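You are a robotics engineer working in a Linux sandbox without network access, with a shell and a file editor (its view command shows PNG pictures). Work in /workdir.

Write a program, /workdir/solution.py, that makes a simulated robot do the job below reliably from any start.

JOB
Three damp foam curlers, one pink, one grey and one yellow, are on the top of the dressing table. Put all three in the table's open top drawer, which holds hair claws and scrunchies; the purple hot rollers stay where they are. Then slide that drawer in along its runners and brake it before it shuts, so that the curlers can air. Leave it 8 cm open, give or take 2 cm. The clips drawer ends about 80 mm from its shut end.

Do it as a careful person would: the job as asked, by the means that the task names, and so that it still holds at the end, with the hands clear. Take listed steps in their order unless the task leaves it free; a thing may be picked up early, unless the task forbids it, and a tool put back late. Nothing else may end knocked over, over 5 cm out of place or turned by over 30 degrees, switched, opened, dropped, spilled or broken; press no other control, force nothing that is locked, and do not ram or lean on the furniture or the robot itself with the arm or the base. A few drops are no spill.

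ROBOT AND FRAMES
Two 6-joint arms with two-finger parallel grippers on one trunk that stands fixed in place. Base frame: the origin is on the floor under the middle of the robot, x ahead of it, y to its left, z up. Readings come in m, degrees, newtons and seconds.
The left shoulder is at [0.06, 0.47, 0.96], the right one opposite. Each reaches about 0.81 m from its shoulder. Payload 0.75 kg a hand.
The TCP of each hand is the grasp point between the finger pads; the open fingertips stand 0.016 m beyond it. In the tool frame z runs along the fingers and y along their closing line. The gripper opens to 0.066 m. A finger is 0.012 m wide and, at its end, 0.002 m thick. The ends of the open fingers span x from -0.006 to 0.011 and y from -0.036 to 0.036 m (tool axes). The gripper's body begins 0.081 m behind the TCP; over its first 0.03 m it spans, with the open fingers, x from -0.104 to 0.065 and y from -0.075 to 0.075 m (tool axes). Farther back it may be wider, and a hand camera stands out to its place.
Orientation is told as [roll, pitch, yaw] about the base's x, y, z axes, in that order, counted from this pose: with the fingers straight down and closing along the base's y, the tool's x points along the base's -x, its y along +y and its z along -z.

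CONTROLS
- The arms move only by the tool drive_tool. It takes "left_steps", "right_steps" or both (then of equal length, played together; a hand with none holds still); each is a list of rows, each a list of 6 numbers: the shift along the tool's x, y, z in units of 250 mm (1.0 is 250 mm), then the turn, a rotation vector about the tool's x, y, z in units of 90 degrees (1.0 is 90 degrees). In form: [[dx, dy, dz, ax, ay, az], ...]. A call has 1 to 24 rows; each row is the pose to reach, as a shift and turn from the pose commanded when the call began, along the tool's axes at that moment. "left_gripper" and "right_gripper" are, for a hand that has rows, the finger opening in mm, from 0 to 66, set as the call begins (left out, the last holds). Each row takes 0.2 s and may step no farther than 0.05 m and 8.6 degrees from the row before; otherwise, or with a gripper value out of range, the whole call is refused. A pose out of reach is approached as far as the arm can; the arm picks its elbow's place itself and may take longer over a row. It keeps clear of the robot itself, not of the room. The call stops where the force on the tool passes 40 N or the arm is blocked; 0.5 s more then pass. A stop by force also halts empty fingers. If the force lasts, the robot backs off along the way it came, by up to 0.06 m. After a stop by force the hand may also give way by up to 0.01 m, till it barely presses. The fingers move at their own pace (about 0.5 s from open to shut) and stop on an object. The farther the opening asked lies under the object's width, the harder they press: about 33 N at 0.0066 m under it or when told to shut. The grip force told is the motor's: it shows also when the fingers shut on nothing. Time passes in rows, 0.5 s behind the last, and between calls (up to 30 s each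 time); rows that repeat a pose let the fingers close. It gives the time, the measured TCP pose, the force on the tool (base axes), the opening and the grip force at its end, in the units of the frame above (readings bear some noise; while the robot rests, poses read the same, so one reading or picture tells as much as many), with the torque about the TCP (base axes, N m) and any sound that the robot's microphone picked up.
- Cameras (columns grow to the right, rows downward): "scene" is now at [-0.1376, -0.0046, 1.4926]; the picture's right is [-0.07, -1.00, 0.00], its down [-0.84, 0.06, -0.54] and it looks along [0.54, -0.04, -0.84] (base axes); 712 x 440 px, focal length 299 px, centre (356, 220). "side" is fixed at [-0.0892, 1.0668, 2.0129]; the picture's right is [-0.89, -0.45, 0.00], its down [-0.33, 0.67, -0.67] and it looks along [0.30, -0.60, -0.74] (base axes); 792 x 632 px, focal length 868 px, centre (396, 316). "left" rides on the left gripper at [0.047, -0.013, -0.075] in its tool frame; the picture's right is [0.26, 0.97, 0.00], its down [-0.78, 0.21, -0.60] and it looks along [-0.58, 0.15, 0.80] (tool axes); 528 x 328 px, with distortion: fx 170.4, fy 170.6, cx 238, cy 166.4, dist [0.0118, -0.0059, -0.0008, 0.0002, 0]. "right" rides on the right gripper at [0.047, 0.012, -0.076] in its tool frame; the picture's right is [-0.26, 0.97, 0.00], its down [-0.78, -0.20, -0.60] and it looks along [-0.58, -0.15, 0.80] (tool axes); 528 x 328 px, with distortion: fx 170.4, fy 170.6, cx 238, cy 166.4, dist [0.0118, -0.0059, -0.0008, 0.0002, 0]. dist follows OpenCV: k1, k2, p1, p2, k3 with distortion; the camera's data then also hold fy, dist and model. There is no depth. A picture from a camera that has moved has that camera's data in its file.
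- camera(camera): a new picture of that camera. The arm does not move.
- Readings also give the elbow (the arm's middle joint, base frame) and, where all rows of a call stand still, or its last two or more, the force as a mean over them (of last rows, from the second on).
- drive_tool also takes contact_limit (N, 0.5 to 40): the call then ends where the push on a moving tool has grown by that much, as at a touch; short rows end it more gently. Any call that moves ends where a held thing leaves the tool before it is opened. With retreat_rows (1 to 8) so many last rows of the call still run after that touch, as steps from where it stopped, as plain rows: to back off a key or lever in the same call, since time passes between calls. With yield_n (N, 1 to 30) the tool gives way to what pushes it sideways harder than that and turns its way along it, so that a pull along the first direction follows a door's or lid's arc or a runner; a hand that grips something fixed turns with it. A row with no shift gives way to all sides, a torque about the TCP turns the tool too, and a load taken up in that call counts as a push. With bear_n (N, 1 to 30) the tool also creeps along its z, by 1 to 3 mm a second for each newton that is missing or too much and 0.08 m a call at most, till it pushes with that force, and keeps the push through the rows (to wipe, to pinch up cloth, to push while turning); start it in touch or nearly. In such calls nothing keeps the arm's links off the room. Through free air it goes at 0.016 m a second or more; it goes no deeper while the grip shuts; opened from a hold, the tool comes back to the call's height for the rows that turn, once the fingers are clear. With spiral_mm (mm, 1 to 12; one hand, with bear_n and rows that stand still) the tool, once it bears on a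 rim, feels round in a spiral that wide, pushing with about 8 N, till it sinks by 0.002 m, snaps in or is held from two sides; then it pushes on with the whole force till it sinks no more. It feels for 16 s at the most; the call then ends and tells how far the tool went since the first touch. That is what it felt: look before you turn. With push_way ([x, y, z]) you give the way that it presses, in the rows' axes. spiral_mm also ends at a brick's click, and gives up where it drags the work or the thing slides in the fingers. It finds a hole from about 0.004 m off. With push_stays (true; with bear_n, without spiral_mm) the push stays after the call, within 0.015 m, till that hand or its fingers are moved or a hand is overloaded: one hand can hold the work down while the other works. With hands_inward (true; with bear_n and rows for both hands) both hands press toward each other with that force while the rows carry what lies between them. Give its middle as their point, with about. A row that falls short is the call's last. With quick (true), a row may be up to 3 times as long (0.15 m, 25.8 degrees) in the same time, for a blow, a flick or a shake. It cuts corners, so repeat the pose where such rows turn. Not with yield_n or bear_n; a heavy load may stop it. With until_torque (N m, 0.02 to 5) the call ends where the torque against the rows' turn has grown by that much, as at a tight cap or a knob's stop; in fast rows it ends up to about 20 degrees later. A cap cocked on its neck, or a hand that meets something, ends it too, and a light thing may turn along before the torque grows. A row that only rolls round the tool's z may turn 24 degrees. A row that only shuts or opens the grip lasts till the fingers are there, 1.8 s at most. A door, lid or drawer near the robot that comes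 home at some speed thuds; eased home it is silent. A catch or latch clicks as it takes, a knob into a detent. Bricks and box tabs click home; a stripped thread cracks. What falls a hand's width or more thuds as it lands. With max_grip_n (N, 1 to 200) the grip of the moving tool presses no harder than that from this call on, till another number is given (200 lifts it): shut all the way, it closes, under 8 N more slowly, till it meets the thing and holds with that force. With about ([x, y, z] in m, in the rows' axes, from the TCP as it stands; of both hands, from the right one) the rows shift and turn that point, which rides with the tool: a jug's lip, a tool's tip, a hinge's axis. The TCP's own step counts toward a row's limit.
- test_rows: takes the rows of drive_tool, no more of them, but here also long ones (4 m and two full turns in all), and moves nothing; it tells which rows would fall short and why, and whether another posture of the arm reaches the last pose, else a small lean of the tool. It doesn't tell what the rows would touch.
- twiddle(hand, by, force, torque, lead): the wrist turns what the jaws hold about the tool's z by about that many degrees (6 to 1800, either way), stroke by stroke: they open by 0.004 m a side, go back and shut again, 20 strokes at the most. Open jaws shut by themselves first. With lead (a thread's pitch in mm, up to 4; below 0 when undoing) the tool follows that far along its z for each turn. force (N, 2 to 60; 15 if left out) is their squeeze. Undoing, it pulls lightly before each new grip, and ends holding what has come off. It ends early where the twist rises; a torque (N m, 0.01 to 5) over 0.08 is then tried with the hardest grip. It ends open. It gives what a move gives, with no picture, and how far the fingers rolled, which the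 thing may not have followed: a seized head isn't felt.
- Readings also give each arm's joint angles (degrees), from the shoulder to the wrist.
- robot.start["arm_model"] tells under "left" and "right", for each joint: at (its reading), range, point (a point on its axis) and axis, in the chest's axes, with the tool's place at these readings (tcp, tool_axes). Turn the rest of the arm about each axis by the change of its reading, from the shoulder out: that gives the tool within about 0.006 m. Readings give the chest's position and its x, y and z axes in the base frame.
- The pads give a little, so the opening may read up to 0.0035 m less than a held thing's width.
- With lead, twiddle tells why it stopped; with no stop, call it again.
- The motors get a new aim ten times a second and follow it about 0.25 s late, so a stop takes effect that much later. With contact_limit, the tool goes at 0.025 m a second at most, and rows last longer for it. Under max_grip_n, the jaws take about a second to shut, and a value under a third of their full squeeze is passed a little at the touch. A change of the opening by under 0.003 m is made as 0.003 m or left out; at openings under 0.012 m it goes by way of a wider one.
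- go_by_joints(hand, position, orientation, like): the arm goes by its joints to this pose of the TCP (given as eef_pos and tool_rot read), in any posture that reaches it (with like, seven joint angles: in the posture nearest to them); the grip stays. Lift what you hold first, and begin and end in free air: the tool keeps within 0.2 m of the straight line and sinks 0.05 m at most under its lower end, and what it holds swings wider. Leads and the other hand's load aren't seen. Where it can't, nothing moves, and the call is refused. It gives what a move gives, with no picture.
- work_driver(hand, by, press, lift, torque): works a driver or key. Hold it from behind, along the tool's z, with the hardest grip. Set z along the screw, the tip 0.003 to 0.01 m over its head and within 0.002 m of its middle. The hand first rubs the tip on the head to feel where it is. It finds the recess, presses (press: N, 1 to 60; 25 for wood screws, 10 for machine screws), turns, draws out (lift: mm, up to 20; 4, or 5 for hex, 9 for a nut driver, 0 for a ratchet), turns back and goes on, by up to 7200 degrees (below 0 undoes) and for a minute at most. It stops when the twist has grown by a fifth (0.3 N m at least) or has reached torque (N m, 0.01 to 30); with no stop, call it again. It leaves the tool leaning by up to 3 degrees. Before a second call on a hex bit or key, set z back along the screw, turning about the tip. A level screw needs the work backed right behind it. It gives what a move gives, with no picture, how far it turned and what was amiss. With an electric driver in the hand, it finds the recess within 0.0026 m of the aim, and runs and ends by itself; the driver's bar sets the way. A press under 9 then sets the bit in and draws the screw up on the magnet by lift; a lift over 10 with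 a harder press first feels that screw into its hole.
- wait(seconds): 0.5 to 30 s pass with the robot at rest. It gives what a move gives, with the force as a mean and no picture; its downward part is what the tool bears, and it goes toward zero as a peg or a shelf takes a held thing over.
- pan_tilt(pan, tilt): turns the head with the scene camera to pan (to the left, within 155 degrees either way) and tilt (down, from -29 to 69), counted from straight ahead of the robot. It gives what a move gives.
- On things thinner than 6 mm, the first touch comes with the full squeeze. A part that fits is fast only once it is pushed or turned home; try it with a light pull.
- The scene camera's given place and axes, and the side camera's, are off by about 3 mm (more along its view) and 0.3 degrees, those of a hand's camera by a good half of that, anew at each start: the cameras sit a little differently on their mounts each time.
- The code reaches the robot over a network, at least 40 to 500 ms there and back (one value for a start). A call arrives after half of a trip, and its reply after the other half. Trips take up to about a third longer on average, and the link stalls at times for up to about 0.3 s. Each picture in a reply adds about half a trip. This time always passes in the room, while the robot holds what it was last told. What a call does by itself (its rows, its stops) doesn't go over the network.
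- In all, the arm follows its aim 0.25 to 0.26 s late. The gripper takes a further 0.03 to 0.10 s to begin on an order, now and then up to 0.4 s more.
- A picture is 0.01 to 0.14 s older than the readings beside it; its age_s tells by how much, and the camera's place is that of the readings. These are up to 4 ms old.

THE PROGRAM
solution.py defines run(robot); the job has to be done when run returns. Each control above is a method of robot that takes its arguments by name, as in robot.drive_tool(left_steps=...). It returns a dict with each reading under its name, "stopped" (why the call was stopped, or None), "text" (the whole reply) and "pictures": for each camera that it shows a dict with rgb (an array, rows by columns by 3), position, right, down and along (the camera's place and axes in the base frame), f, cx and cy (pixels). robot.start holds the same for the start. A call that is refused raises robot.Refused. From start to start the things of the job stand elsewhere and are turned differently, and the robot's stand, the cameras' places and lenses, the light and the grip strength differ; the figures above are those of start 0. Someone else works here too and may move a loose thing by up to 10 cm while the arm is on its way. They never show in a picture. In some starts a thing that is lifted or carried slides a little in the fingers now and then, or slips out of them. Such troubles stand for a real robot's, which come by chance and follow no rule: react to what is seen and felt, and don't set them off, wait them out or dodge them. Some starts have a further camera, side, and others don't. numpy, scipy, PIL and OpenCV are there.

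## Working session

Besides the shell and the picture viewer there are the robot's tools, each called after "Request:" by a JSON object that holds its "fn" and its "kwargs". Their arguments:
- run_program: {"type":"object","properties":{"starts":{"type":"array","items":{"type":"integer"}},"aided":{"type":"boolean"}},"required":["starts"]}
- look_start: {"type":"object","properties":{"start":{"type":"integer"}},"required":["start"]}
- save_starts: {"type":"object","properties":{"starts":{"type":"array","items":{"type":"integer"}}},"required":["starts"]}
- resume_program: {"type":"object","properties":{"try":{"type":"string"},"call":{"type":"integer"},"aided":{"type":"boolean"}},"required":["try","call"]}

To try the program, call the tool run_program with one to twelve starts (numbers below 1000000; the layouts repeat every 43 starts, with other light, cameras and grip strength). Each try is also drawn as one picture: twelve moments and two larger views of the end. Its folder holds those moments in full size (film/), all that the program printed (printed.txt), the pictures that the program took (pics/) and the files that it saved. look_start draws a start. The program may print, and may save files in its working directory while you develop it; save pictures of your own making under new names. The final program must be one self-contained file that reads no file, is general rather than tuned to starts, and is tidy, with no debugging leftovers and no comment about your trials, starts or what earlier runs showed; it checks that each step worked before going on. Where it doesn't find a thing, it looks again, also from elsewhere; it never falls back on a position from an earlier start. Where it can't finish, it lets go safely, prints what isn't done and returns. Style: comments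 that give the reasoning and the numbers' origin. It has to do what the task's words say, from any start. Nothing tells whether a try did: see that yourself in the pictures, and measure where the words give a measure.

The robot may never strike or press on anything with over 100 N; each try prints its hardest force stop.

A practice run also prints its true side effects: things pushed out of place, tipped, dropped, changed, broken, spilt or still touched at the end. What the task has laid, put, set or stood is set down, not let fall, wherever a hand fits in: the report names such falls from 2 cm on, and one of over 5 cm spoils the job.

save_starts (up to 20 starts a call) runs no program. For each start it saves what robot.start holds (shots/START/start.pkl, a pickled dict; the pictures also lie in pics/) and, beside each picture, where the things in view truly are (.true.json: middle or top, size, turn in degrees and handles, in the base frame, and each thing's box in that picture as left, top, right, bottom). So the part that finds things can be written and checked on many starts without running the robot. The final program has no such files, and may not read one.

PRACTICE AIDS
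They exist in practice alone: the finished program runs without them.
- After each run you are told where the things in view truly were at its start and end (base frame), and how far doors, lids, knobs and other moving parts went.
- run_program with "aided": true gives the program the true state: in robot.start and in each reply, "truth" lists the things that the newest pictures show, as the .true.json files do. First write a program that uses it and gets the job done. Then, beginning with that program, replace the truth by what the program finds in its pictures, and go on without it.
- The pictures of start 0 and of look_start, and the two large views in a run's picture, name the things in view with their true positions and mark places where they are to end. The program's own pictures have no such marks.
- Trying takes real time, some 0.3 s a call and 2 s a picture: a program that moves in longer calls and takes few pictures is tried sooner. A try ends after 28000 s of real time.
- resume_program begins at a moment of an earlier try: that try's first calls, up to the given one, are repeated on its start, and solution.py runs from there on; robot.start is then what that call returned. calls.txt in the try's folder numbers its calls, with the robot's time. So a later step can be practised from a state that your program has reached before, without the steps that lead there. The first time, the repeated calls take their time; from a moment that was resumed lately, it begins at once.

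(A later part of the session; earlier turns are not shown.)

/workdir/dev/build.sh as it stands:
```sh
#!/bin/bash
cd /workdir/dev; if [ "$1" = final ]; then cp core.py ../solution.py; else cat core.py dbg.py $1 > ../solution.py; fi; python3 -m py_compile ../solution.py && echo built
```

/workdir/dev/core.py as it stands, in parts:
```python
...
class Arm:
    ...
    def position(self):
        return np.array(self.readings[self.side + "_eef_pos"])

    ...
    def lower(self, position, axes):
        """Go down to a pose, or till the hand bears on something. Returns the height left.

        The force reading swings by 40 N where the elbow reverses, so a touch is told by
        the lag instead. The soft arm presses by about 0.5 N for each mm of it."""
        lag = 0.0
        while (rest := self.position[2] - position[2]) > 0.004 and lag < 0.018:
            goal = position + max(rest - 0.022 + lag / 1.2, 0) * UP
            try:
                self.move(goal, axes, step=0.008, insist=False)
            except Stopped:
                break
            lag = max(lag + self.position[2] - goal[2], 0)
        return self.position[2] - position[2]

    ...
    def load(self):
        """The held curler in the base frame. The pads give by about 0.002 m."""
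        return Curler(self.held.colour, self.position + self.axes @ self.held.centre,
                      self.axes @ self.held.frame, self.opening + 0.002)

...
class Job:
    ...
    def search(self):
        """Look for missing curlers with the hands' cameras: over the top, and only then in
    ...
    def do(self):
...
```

View /workdir/dev/v/a.png

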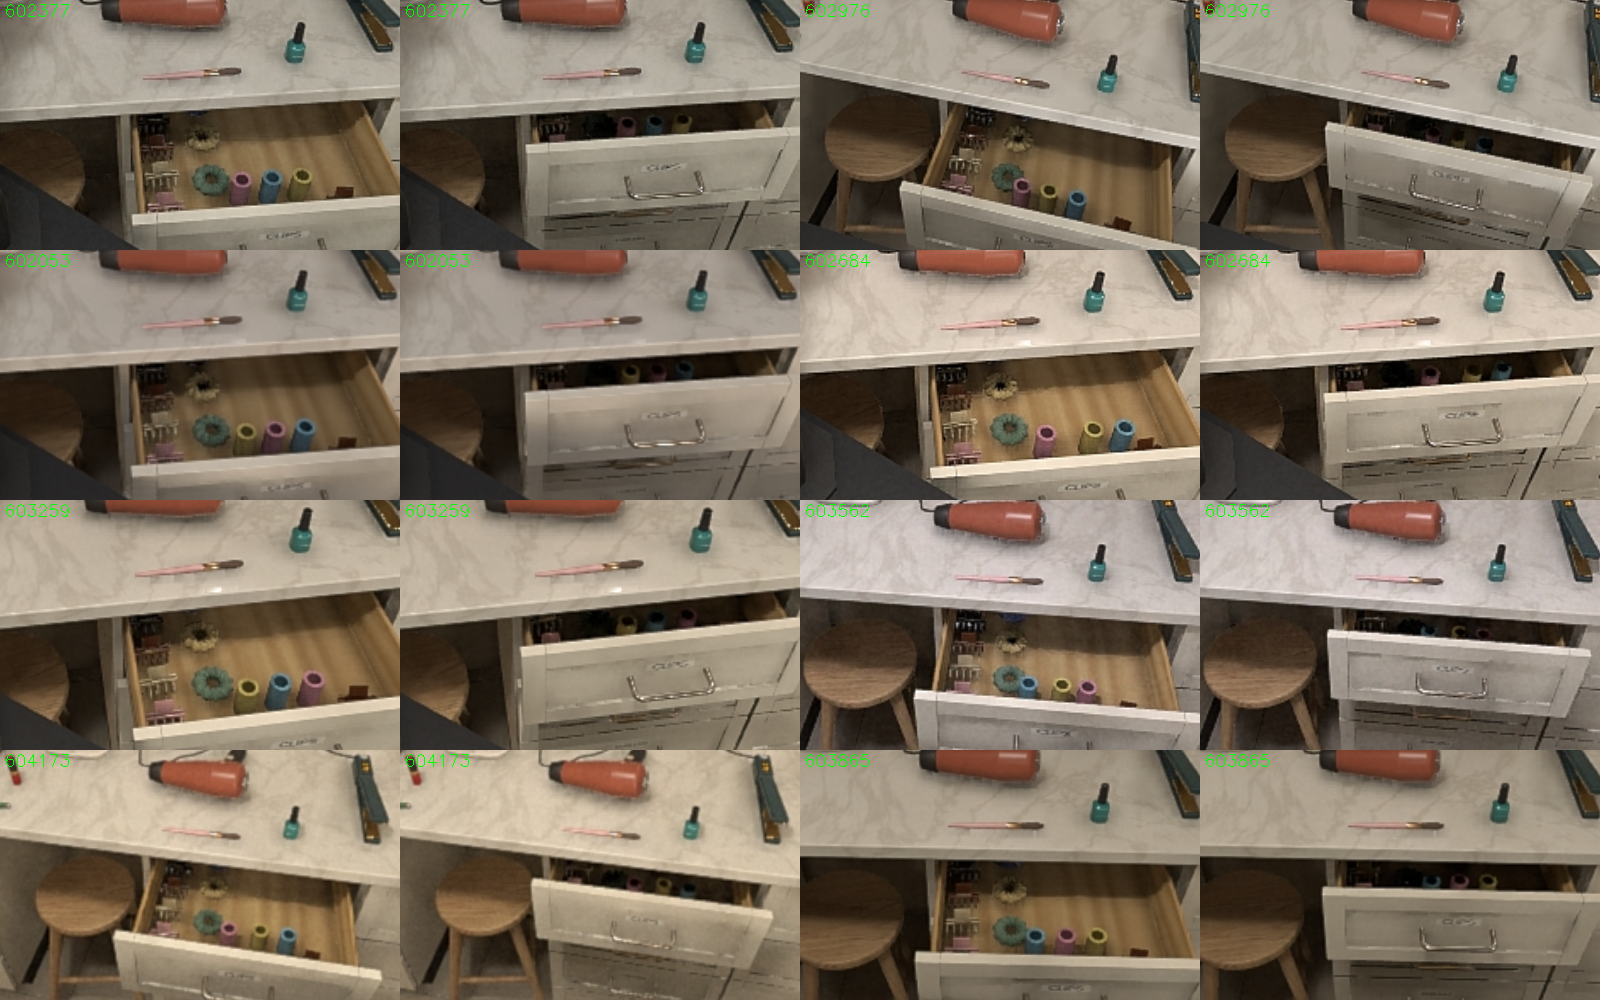

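```bash
cd /workdir/dev; grep -n -i "stop\|limit" ../runs/034_*/trace.txt | cut -c1-330; grep -n -i "stop\|limit" ../runs/034_*/calls.txt | cut -c1-250 | head; cat ../runs/034_start604173/printed.txt | tail -5; python3 sm.py 34 | cut -c1-220 | tail -50; cat dbg.py | head -80
```

```text
../runs/034_start602684/trace.txt:76:56.6 l lower<stow at [-72  20 711] err [-5.   2.7 -3.7] 1deg F [1 2 4] op 0.0199 q [ 42  39 110 -37  16  23] row 2 (left hand): the force on the tool passed its limit at 40 N (the readings
../runs/034_start602684/trace.txt:126:107.0 l fingers (0.05,) 0.05 0.0661 0.0 stopped in row 1 (left hand): the force on the tool passed its limit at 40 N (the readings are from after the stop); the commanded pose is now the measured one
Done: the curlers are in the drawer, 83 mm open.
034_start602053 maxF 18 push ['l'] [18, 19, 17, 24, 21, 17, 6, 18, 18, 23, 23] [] 
     L3[ 7.8 1.3 11.9] set(-72,12,707 Fz9 q [ 38  40 106 -31  16  14] )
     L3[ 5. 1.4 12.7] set(-72,-32,706 Fz10 q [ 39  46  94 -23  23   6] )
     L4[ 8.2 0.4 11.2] set(-74,-84,708 Fz7 q [ 40  50  84 -19  24   2] )
034_start602377 maxF 17 push ['l'] [13, 12, 17, 18, 15, 18, 24, 7, 17, 13, 9, 17, 22] [] 
     L3[ 6. 0.3 11.8] set(-73,21,706 Fz8 q [ 37  39 110 -36  14  18] )
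     L4[9.1 0.9 9.4] set(-72,-31,709 Fz8 q [ 38  43 101 -31  15  13] )
     L3[10.9 -0.8 10.3] set(-74,-87,707 Fz8 q [ 39  49  90 -25  14   8] )
034_start602684 maxF 33 push ['l'] [14, 17, 18, 29, 21, 19, 7, 22, 19, 23, 25] [] 
     L3[ 6.8 0.5 12.6] set(-72,20,711 Fz4 q [ 42  39 110 -37  16  23] row 2 (left hand): the force on the tool passed its limit at 40 N (the readings)
     L3[ 9.9 -0.2 9.3] set(-70,-63,715 Fz26 q [ 42  45  96 -41  12  26] )
     L3[ 5.4 2. 10.9] set(-73,-118,713 Fz15 q [ 44  54  75 -19  29   6] )
034_start602976 maxF 23 push ['l'] [19, 25, 9, 16, 21, 33, 11, 10, 18, 34, 26] [] 
     L3[ 9.2 0.6 10. ] set(-71,15,705 Fz8 q [ 50  49  87  -2  23 -36] )
     L3[ 7.4 -2.5 12.3] set(-70,-23,708 Fz6 q [ 51  52  80   3  23 -40] )
     L3[11.5 0.1 10. ] set(-74,-74,709 Fz9 q [ 51  56  78  46  14 -81] )
034_start603259 maxF 18 push ['l'] [13, 14, 18, 24, 15, 19, 7, 24, 13, 23, 23] [] 
     L3[ 8. 0.2 13.2] set(-73,20,708 Fz7 q [ 42  41 106 -41  13  27] )
     L3[ 9.3 -0.1 10.7] set(-72,-34,706 Fz8 q [ 44  49  87 -22  28   9] )
     L4[ 3.1 -0.2 10.9] set(-73,-82,709 Fz7 q [ 44  53  77 -20  28   7] )
034_start603562 maxF 30 push ['r'] [17, 24, 9, 6, 23, 34, 23, 12, 12, 32, 38, 11, 12, 19] [] 
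     L3[10.8 0.8 9.3] set(-72,22,712 Fz8 q [ 45  65  53  12  34 -51] )
     L3[10.6 1.6 12.5] R3[ 5. 0.9 13. ] set(-71,-10,707 Fz7 q [ 44  62  56   0  44 -50] )
     L3[12. 0.9 11. ] R3[ 2. -0.1 15.5] set(-71,-56,708 Fz8 q [ 43  60  60 -10  49 -44] )
034_start603865 maxF 29 push ['r'] [8, 8, 15, 9, 22, 17, 8, 9, 6, 7] [] 
     L3[ 8.2 -1.6 12. ] set(-72,28,713 Fz8 q [ 49  64  55   7  32 -42] )
     L3[13.3 -1.8 10.9] R3[ 2.6 1.5 13.1] set(-71,-11,708 Fz8 q [ 46  59  62 -11  48 -43] )
     L3[10.4 1.4 12. ] R3[-0.3 -0.1 16.8] set(-70,-63,711 Fz7 q [ 41  52  75 -11  41 -46] )
034_start604173 maxF 28 push ['r'] [18, 15, 9, 13, 16, 33, 32, 10, 20, 20, 7, 7, 23] [] 
     L3[ 9.9 -1.3 9.8] set(-68,35,709 Fz9 q [ 51  65  55  24  30 -66] )
     L3[8.6 0.1 9.8] R3[ 3.3 -1. 13.8] set(-68,-9,711 Fz8 q [ 48  49  83 -16  40 -22] )
     L3[14.1 -0.9 6.9] R3[ 3.2 0.5 12.3] set(-72,-69,711 Fz11 q [ 44  43  96 -18  33 -24] )


# ======== debug wrapper
import pickle, sys, time as _time
np.set_printoptions(precision=1, suppress=True, linewidth=250)
_run = run; _LOG = []; _TXT = []; _S = {}
def _p(*a): _TXT.append(' '.join(str(x) for x in a))
def _who():
    f = sys._getframe(2); n = []
    while f and len(n) < 2:
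        if f.f_code.co_name not in ('move', '_move', 'w', '_look'): n.append(f.f_code.co_name)
        f = f.f_back
    return '<'.join(n)
class _R:
    def __init__(s, r): s.r = r
    def __getattr__(s, k): return getattr(s.r, k)
    def go_by_joints(s, **k):
        d = s.r.go_by_joints(**k); _p('   BYJOINTS', d[k['hand'] + '_joint angles'], d['stopped']); return d
    def camera(s, camera):
        d = s.r.camera(camera=camera); j = _S['job']
        _LOG.append({**{k: v for k, v in j.readings.items() if k not in ('arm_model', 'truth')}, **d, 'white': j.whites.get(camera), 'tag': _who()})
        _S['truth'] = d.get('truth'); _p(f'  [pic {len(_LOG)-1} {camera}]', [t['now'] for t in d.get('truth', []) if t['name'] == 'clips drawer' and 'now' in t and t['now'] != .21] or '')
        return d
_i = Job.__init__
def _init(s, r): _i(s, r); _S['job'] = s
Job.__init__ = _init
_m = Arm.move
_dt = Arm.detour
def _det(s, *a):
    o = _dt(s, *a)
    if o: _p('   DETOUR', s.side, s.posture(*o))
    return o
Arm.detour = _det
def _move(s, position, axes=None, step=0.04, **k):
    a = s.axes if axes is None else axes
    try: return _m(s, position, axes, step, **k)
    finally:
        r = s.readings; t = _S['job'].table
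        _p(r['t'], s.side[0], _who(), 'at', np.int32((t.from_base(s.position) if t else s.position) * 1000), 'err', (s.position - position) @ a * 1000, '%.0fdeg' % np.degrees(Rotation.from_matrix(s.axes @ a.T).magnitude()), 'F', np.int32(r[s.side + '_ft_force']), 'op', s.opening, 'q', np.int32(r[s.side + '_joint angles'])[[0, 1, 3, 4, 5, 6]], (r["stopped"] or "").replace("the force on the tool changed by as much as was asked", "touch").split(";")[0][11:90])
Arm.move = _move
_f = Arm.set_fingers
def _sf(s, *a, **k):
    _f(s, *a, **k); r = s.readings; _p(r['t'], s.side[0], 'fingers', a, r['left_opening'], r['right_opening'], r[s.side + '_grip_force'], r['stopped'] or '')
Arm.set_fingers = _sf
_d = Arm.drive
def _drv(s, *a, **k):
    o = _d(s, *a, **k)
    for l in s.readings['text'].split('\n'):
        if 'sound' in l or 'heard' in l or 'thud' in l: _p('   SOUND', l)
    return o
Arm.drive = _drv
def _desc(c):
    if c is None: return None
    j = _S['job']; s = f'{c.colour} {j.table.from_base(c.centre)*1000} tilt {np.degrees(np.arccos(min(1,abs(c.axis[2])))):.0f} m {c.match:.2f}'
    cam = list(_LOG[-1]['pictures'])[0]
    for a in j.arms:
        if a.side == cam:
            h = pointing_from(c, a.axes).into(a.position, a.axes); s += f' tool {h.centre*1000} {np.degrees(np.arctan2(h.axis[:2], h.axis[2]))}'
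    T = [t for t in _S.get('truth') or [] if t['name'] == 'foam curler']
    if T:
        t = min(T, key=lambda t: np.linalg.norm(t['centre'] - c.centre)); s += f" vs true {(c.centre-t['centre'])*1000} tilt {t['tilt']}"
    return s
def _wrap(name, show):
    f = globals()[name]
    def w(*a, **k):
        t0 = _time.time(); o = f(*a, **k); _p('    ', name, show(o, a), '(%.1fs)' % (_time.time() - t0) if _time.time() - t0 > 1 else '')
        if name == 'find_near': _LOG[-1]['guess'] = (a[1].__dict__, a[2])
        return o
    globals()[name] = w
_wrap('find_resting', lambda o, a: _desc(o) or f'{a[1]} {a[2]} None')
_wrap('find_near', lambda o, a: _desc(o))
_wrap('find_table', lambda o, a: o and (o.origin[:2] * 1000, round(float(o.heading), 1), round(float(o.opening), 4)))
_wrap('find_opening', lambda o, a: o and round(o, 4))
_wrap('plan_grasp', lambda o, a: o and f'{o.arm.side} {o.curler.colour} pitch {np.degrees(np.arccos(-o.axes[2,2])):.0f} swing {heading_of(o.axes[:,2])-heading_of(o.curler.centre-o.arm.shoulder):.0f} open {o.opening} score {o.score*1000:.1f}')
_wrap('plan_berth', lambda o, a: o and f'{a[0].side} {a[2].from_base(o.position)*1000} tilt {o.tilt} score {o.score*1000:.1f}')
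def run(robot):
    try: _run(_R(robot))
    finally:
        for d in _LOG:
            for p in d['pictures'].values(): p['rgb'] = cv2.imencode('.png', p['rgb'])[1]
```

```bash
cd /workdir; ls shots | head -3; f=$(ls shots/*/pics/*scene*.true.json | head -1); echo $f; python3 - <<EOF
import json
d=json.load(open("$f"))
items=d if isinstance(d,list) else d.get('things',d)
for t in (items if isinstance(items,list) else items.items()):
    s=str(t)
    if 'curler' in s or 'roller' in s: print(s[:200])
EOF
```

```text
0
1
10
shots/0/pics/000_scene.true.json
{'name': 'foam curler', 'centre': [0.529, 0.144, 0.891], 'size': [0.033, 0.033, 0.062], 'yaw': 130.0, 'tilt': 0, 'foot_top_z': [0.86, 0.922], 'box': [280, 126, 296, 151]}
{'name': 'foam curler', 'centre': [0.624, 0.297, 0.891], 'size': [0.033, 0.033, 0.062], 'yaw': 101.0, 'tilt': 0, 'foot_top_z': [0.86, 0.922], 'box': [230, 107, 248, 131]}
{'name': 'foam curler', 'centre': [0.648, 0.192, 0.891], 'size': [0.033, 0.033, 0.062], 'yaw': -91.0, 'tilt': 0, 'foot_top_z': [0.86, 0.922], 'box': [267, 100, 282, 124]}
{'name': 'hot roller', 'centre': [0.522, 0.703, 0.891], 'size': [0.036, 0.036, 0.062], 'yaw': -84.0, 'tilt': 0, 'foot_top_z': [0.86, 0.922], 'box': [71, 136, 102, 162]}
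{'name': 'hot roller', 'centre': [0.53, 0.633, 0.891], 'size': [0.036, 0.036, 0.062], 'yaw': -84.0, 'tilt': 0, 'foot_top_z': [0.86, 0.922], 'box': [98, 133, 128, 159]}
{'name': 'hot roller', 'centre': [0.537, 0.564, 0.891], 'size': [0.036, 0.036, 0.062], 'yaw': -84.0, 'tilt': 0, 'foot_top_z': [0.86, 0.922], 'box': [126, 130, 153, 156]}
{'name': 'hot roller switch', 'centre': [0.648, 0.606, 0.897], 'handles': [[0.656, 0.607, 0.901]], 'moves': 'turns', 'axis': [-0.1, 0.99, 0.0], 'pivot': [0.648, 0.606, 0.895], 'now': -8.0, 'shut_open'
```

```bash
cd /workdir/dev; head -5 ../runs/034_start604173/calls.txt | cut -c1-250; wc -l ../runs/034_start604173/calls.txt; python3 - <<'EOF'
import re
calls=[l.strip() for l in open('../runs/034_start604173/calls.txt')]
tr=[l.rstrip() for l in open('../runs/034_start604173/trace.txt') if re.match(r'\d',l)]
ts=[float(l.split()[0]) for l in tr]
for c in calls:
    m=re.findall(r'(\d+\.\d+)',c)
    if 'drive_tool' in c and m:
        t=float(m[0])
        if min(abs(t-x) for x in ts)>0.15:
            nxt=[l for l,x in zip(tr,ts) if x>t][:1]; prv=[l for l,x in zip(tr,ts) if x<t][-1:]
            print(c[:100]); print('   prev',prv[0][:170] if prv else ''); print('   next',nxt[0][:170] if nxt else '')
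EOF
```

```text
1 1.8 s drive_tool
2 5.7 s drive_tool
3 6.8 s pan_tilt
4 6.9 s camera
5 8.5 s pan_tilt
185 ../runs/034_start604173/calls.txt
34 49.0 s drive_tool
   prev 47.7 l fingers (0.05,) 0.0505 0.066 0.0
   next 50.1 l stow<deliver at [-75  37 751] err [12.2 -5.8 14.8] 1deg F [ 16 -19 -11] op 0.0505 q [ 51  59  58  22  35 -63]
```

```bash
cd /workdir/dev; python3 - <<'EOF'
import re,glob,numpy as np
# the last strokes of every set-down in the traced runs
for f in sorted(glob.glob('../runs/0[23][0-9]_*/trace.txt')):
    if int(f.split('/')[2][:3])<26: continue
    seq=[]
    for l in open(f):
        if 'lower<stow' in l:
            z=int(re.search(r'at \[\s*(-?\d+)\s+(-?\d+)\s+(-?\d+)',l).group(3))
            e=float(re.search(r'err \[(.*?)\]',l).group(1).split()[2])
            F=np.linalg.norm([float(x) for x in re.search(r'F \[(.*?)\]',l).group(1).split()])
            seq.append((z,e,int(F)))
        elif seq:
            print(f.split('/')[2],len(seq),seq[-4:]); seq=[]
EOF
```

```text
029_start500002 6 [(776, -0.3, 6), (754, 0.6, 6), (730, 1.5, 13), (711, 0.7, 13)]
029_start500002 6 [(775, 0.2, 6), (751, 0.8, 8), (728, 0.9, 12), (712, -1.7, 10)]
029_start500002 6 [(776, 0.6, 7), (754, 0.3, 6), (733, -1.2, 6), (711, 2.3, 11)]
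029_start500007 6 [(776, -0.1, 6), (755, 0.0, 6), (731, 1.8, 12), (710, -0.7, 10)]
029_start500007 6 [(775, -0.3, 6), (751, 2.2, 9), (728, 0.4, 13), (712, -1.3, 13)]
029_start500007 6 [(776, 0.6, 6), (752, 1.4, 7), (730, 0.0, 10), (711, -2.2, 15)]
029_start500034 6 [(776, -0.7, 4), (752, 1.4, 6), (727, 1.1, 16), (711, -2.4, 19)]
029_start500034 6 [(777, 0.5, 4), (750, 3.2, 16), (728, -0.6, 18), (707, -0.6, 19)]
029_start500034 6 [(775, -4.1, 6), (756, 0.1, 6), (734, 3.7, 17), (713, -0.7, 22)]
029_start500053 8 [(728, 3.0, 19), (706, 0.3, 19), (706, -3.7, 5), (701, 0.2, 4)]
029_start500053 6 [(777, -0.4, 5), (750, 4.1, 16), (730, -1.6, 13), (708, 0.8, 16)]
029_start500053 6 [(775, -0.1, 6), (753, 0.5, 5), (728, 2.7, 14), (710, -1.5, 12)]
029_start500087 6 [(777, -0.6, 7), (754, 2.1, 7), (731, 0.6, 11), (709, -0.1, 20)]
029_start500087 6 [(776, -0.5, 5), (754, -0.3, 5), (730, 2.3, 9), (710, -0.6, 17)]
029_start500087 6 [(777, 0.0, 6), (753, 1.7, 6), (731, 0.0, 5), (709, -0.7, 18)]
029_start500103 7 [(754, 0.4, 20), (733, -0.6, 20), (720, -3.1, 20), (717, -3.5, 9)]
029_start500103 6 [(778, -2.8, 4), (757, 1.0, 6), (736, 0.6, 13), (715, -0.3, 17)]
029_start500103 6 [(777, 0.3, 4), (752, 1.4, 13), (730, 0.6, 14), (713, -1.2, 8)]
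029_start500108 7 [(758, -0.9, 16), (737, 1.1, 23), (717, -2.1, 8), (707, 0.8, 24)]
029_start500108 6 [(773, 1.5, 10), (751, 0.3, 8), (728, 0.3, 17), (710, -1.0, 12)]
029_start500108 7 [(758, -0.5, 11), (735, 1.1, 19), (714, 0.3, 21), (708, 0.1, 21)]
029_start96 8 [(731, 0.8, 5), (709, -0.7, 18), (709, -5.0, 27), (703, 1.2, 12)]
029_start96 6 [(774, 0.8, 5), (753, -0.3, 6), (730, 1.2, 5), (708, 1.1, 14)]
029_start96 6 [(776, -0.2, 6), (753, 0.7, 4), (729, 1.2, 15), (707, 0.5, 15)]
034_start602053 7 [(753, 0.3, 6), (730, 1.0, 13), (709, -0.4, 12), (707, -1.6, 12)]
034_start602053 7 [(758, 2.3, 4), (735, 0.6, 14), (714, -0.9, 14), (706, -0.8, 17)]
034_start602053 6 [(778, 0.4, 5), (755, -0.2, 5), (730, 1.3, 16), (708, 0.0, 15)]
034_start602377 6 [(774, 0.6, 5), (750, 0.7, 13), (727, 0.3, 13), (706, -0.7, 13)]
034_start602377 6 [(776, 2.4, 9), (753, 0.6, 12), (732, -0.3, 12), (709, 1.1, 13)]
034_start602377 7 [(757, 2.2, 11), (736, -0.2, 11), (713, -0.4, 14), (707, -1.2, 16)]
034_start602684 9 [(712, -1.9, 11), (711, -3.9, 28), (711, -3.3, 31), (711, -3.7, 4)]
034_start602684 8 [(731, -0.0, 13), (714, -1.7, 16), (714, -5.7, 30), (715, -5.6, 33)]
034_start602684 9 [(714, -0.7, 16), (713, -3.9, 11), (713, -3.7, 17), (713, -3.7, 15)]
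034_start602976 7 [(761, 1.8, 5), (735, 1.6, 16), (714, -0.8, 14), (705, -0.7, 17)]
034_start602976 6 [(778, 0.6, 4), (752, 2.4, 16), (728, 1.6, 17), (708, -0.2, 17)]
034_start602976 7 [(760, 1.1, 6), (737, -0.7, 15), (714, 1.7, 15), (709, 0.1, 16)]
034_start603259 6 [(776, 0.6, 6), (754, -0.4, 5), (730, 1.2, 12), (708, -0.3, 9)]
034_start603259 7 [(759, -0.3, 5), (735, 1.5, 8), (712, 0.6, 12), (706, -1.4, 14)]
034_start603259 6 [(776, 0.4, 8), (754, -0.3, 11), (731, 0.4, 16), (709, -0.3, 15)]
034_start603562 7 [(760, 3.5, 24), (737, 0.5, 24), (715, -0.2, 27), (712, -0.1, 27)]
034_start603562 6 [(777, 0.0, 6), (752, 2.5, 14), (729, 0.8, 22), (707, 0.6, 23)]
034_start603562 6 [(777, -0.2, 6), (752, 3.1, 14), (728, 1.3, 21), (708, -0.9, 22)]
034_start603865 7 [(762, -1.1, 7), (737, 2.3, 24), (716, -1.1, 16), (713, -2.0, 14)]
034_start603865 6 [(775, -0.8, 6), (754, -0.9, 6), (730, 3.3, 20), (708, -0.2, 22)]
034_start603865 6 [(777, 1.2, 5), (754, 1.1, 5), (730, 1.3, 17), (711, -2.0, 13)]
034_start604173 9 [(716, -1.8, 22), (711, -3.3, 22), (711, -2.9, 9), (709, -2.2, 9)]
034_start604173 7 [(756, -0.7, 5), (732, 2.0, 12), (712, -1.6, 11), (711, -3.1, 8)]
034_start604173 6 [(773, 2.7, 5), (752, -1.4, 5), (731, -0.1, 6), (711, -0.7, 18)]
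```

```bash
cd /workdir/dev; cp core.py core_v4.py; python3 - <<'EOF'
s=open('core.py').read()
old='''        the lag instead. The soft arm presses by about 0.5 N for each mm of it."""
        lag = 0.0
        while (rest := self.position[2] - position[2]) > 0.004 and lag < 0.018:
'''
new='''        the lag instead. The soft arm presses by about 0.5 N for each mm of it. Near the
        goal, where a touch is expected, less lag will do."""
        lag = 0.0
        while (rest := self.position[2] - position[2]) > 0.004 + lag / 2 and lag < 0.018:
'''
assert old in s
open('core.py','w').write(s.replace(old,new))
EOF
./build.sh final; cmp core.py ../solution.py && echo same; awk 'length>100' ../solution.py; grep -n "open(\|pickle\|truth\|imwrite" ../solution.py; wc -l ../solution.py
```

```text
built
same
1338 ../solution.py
```

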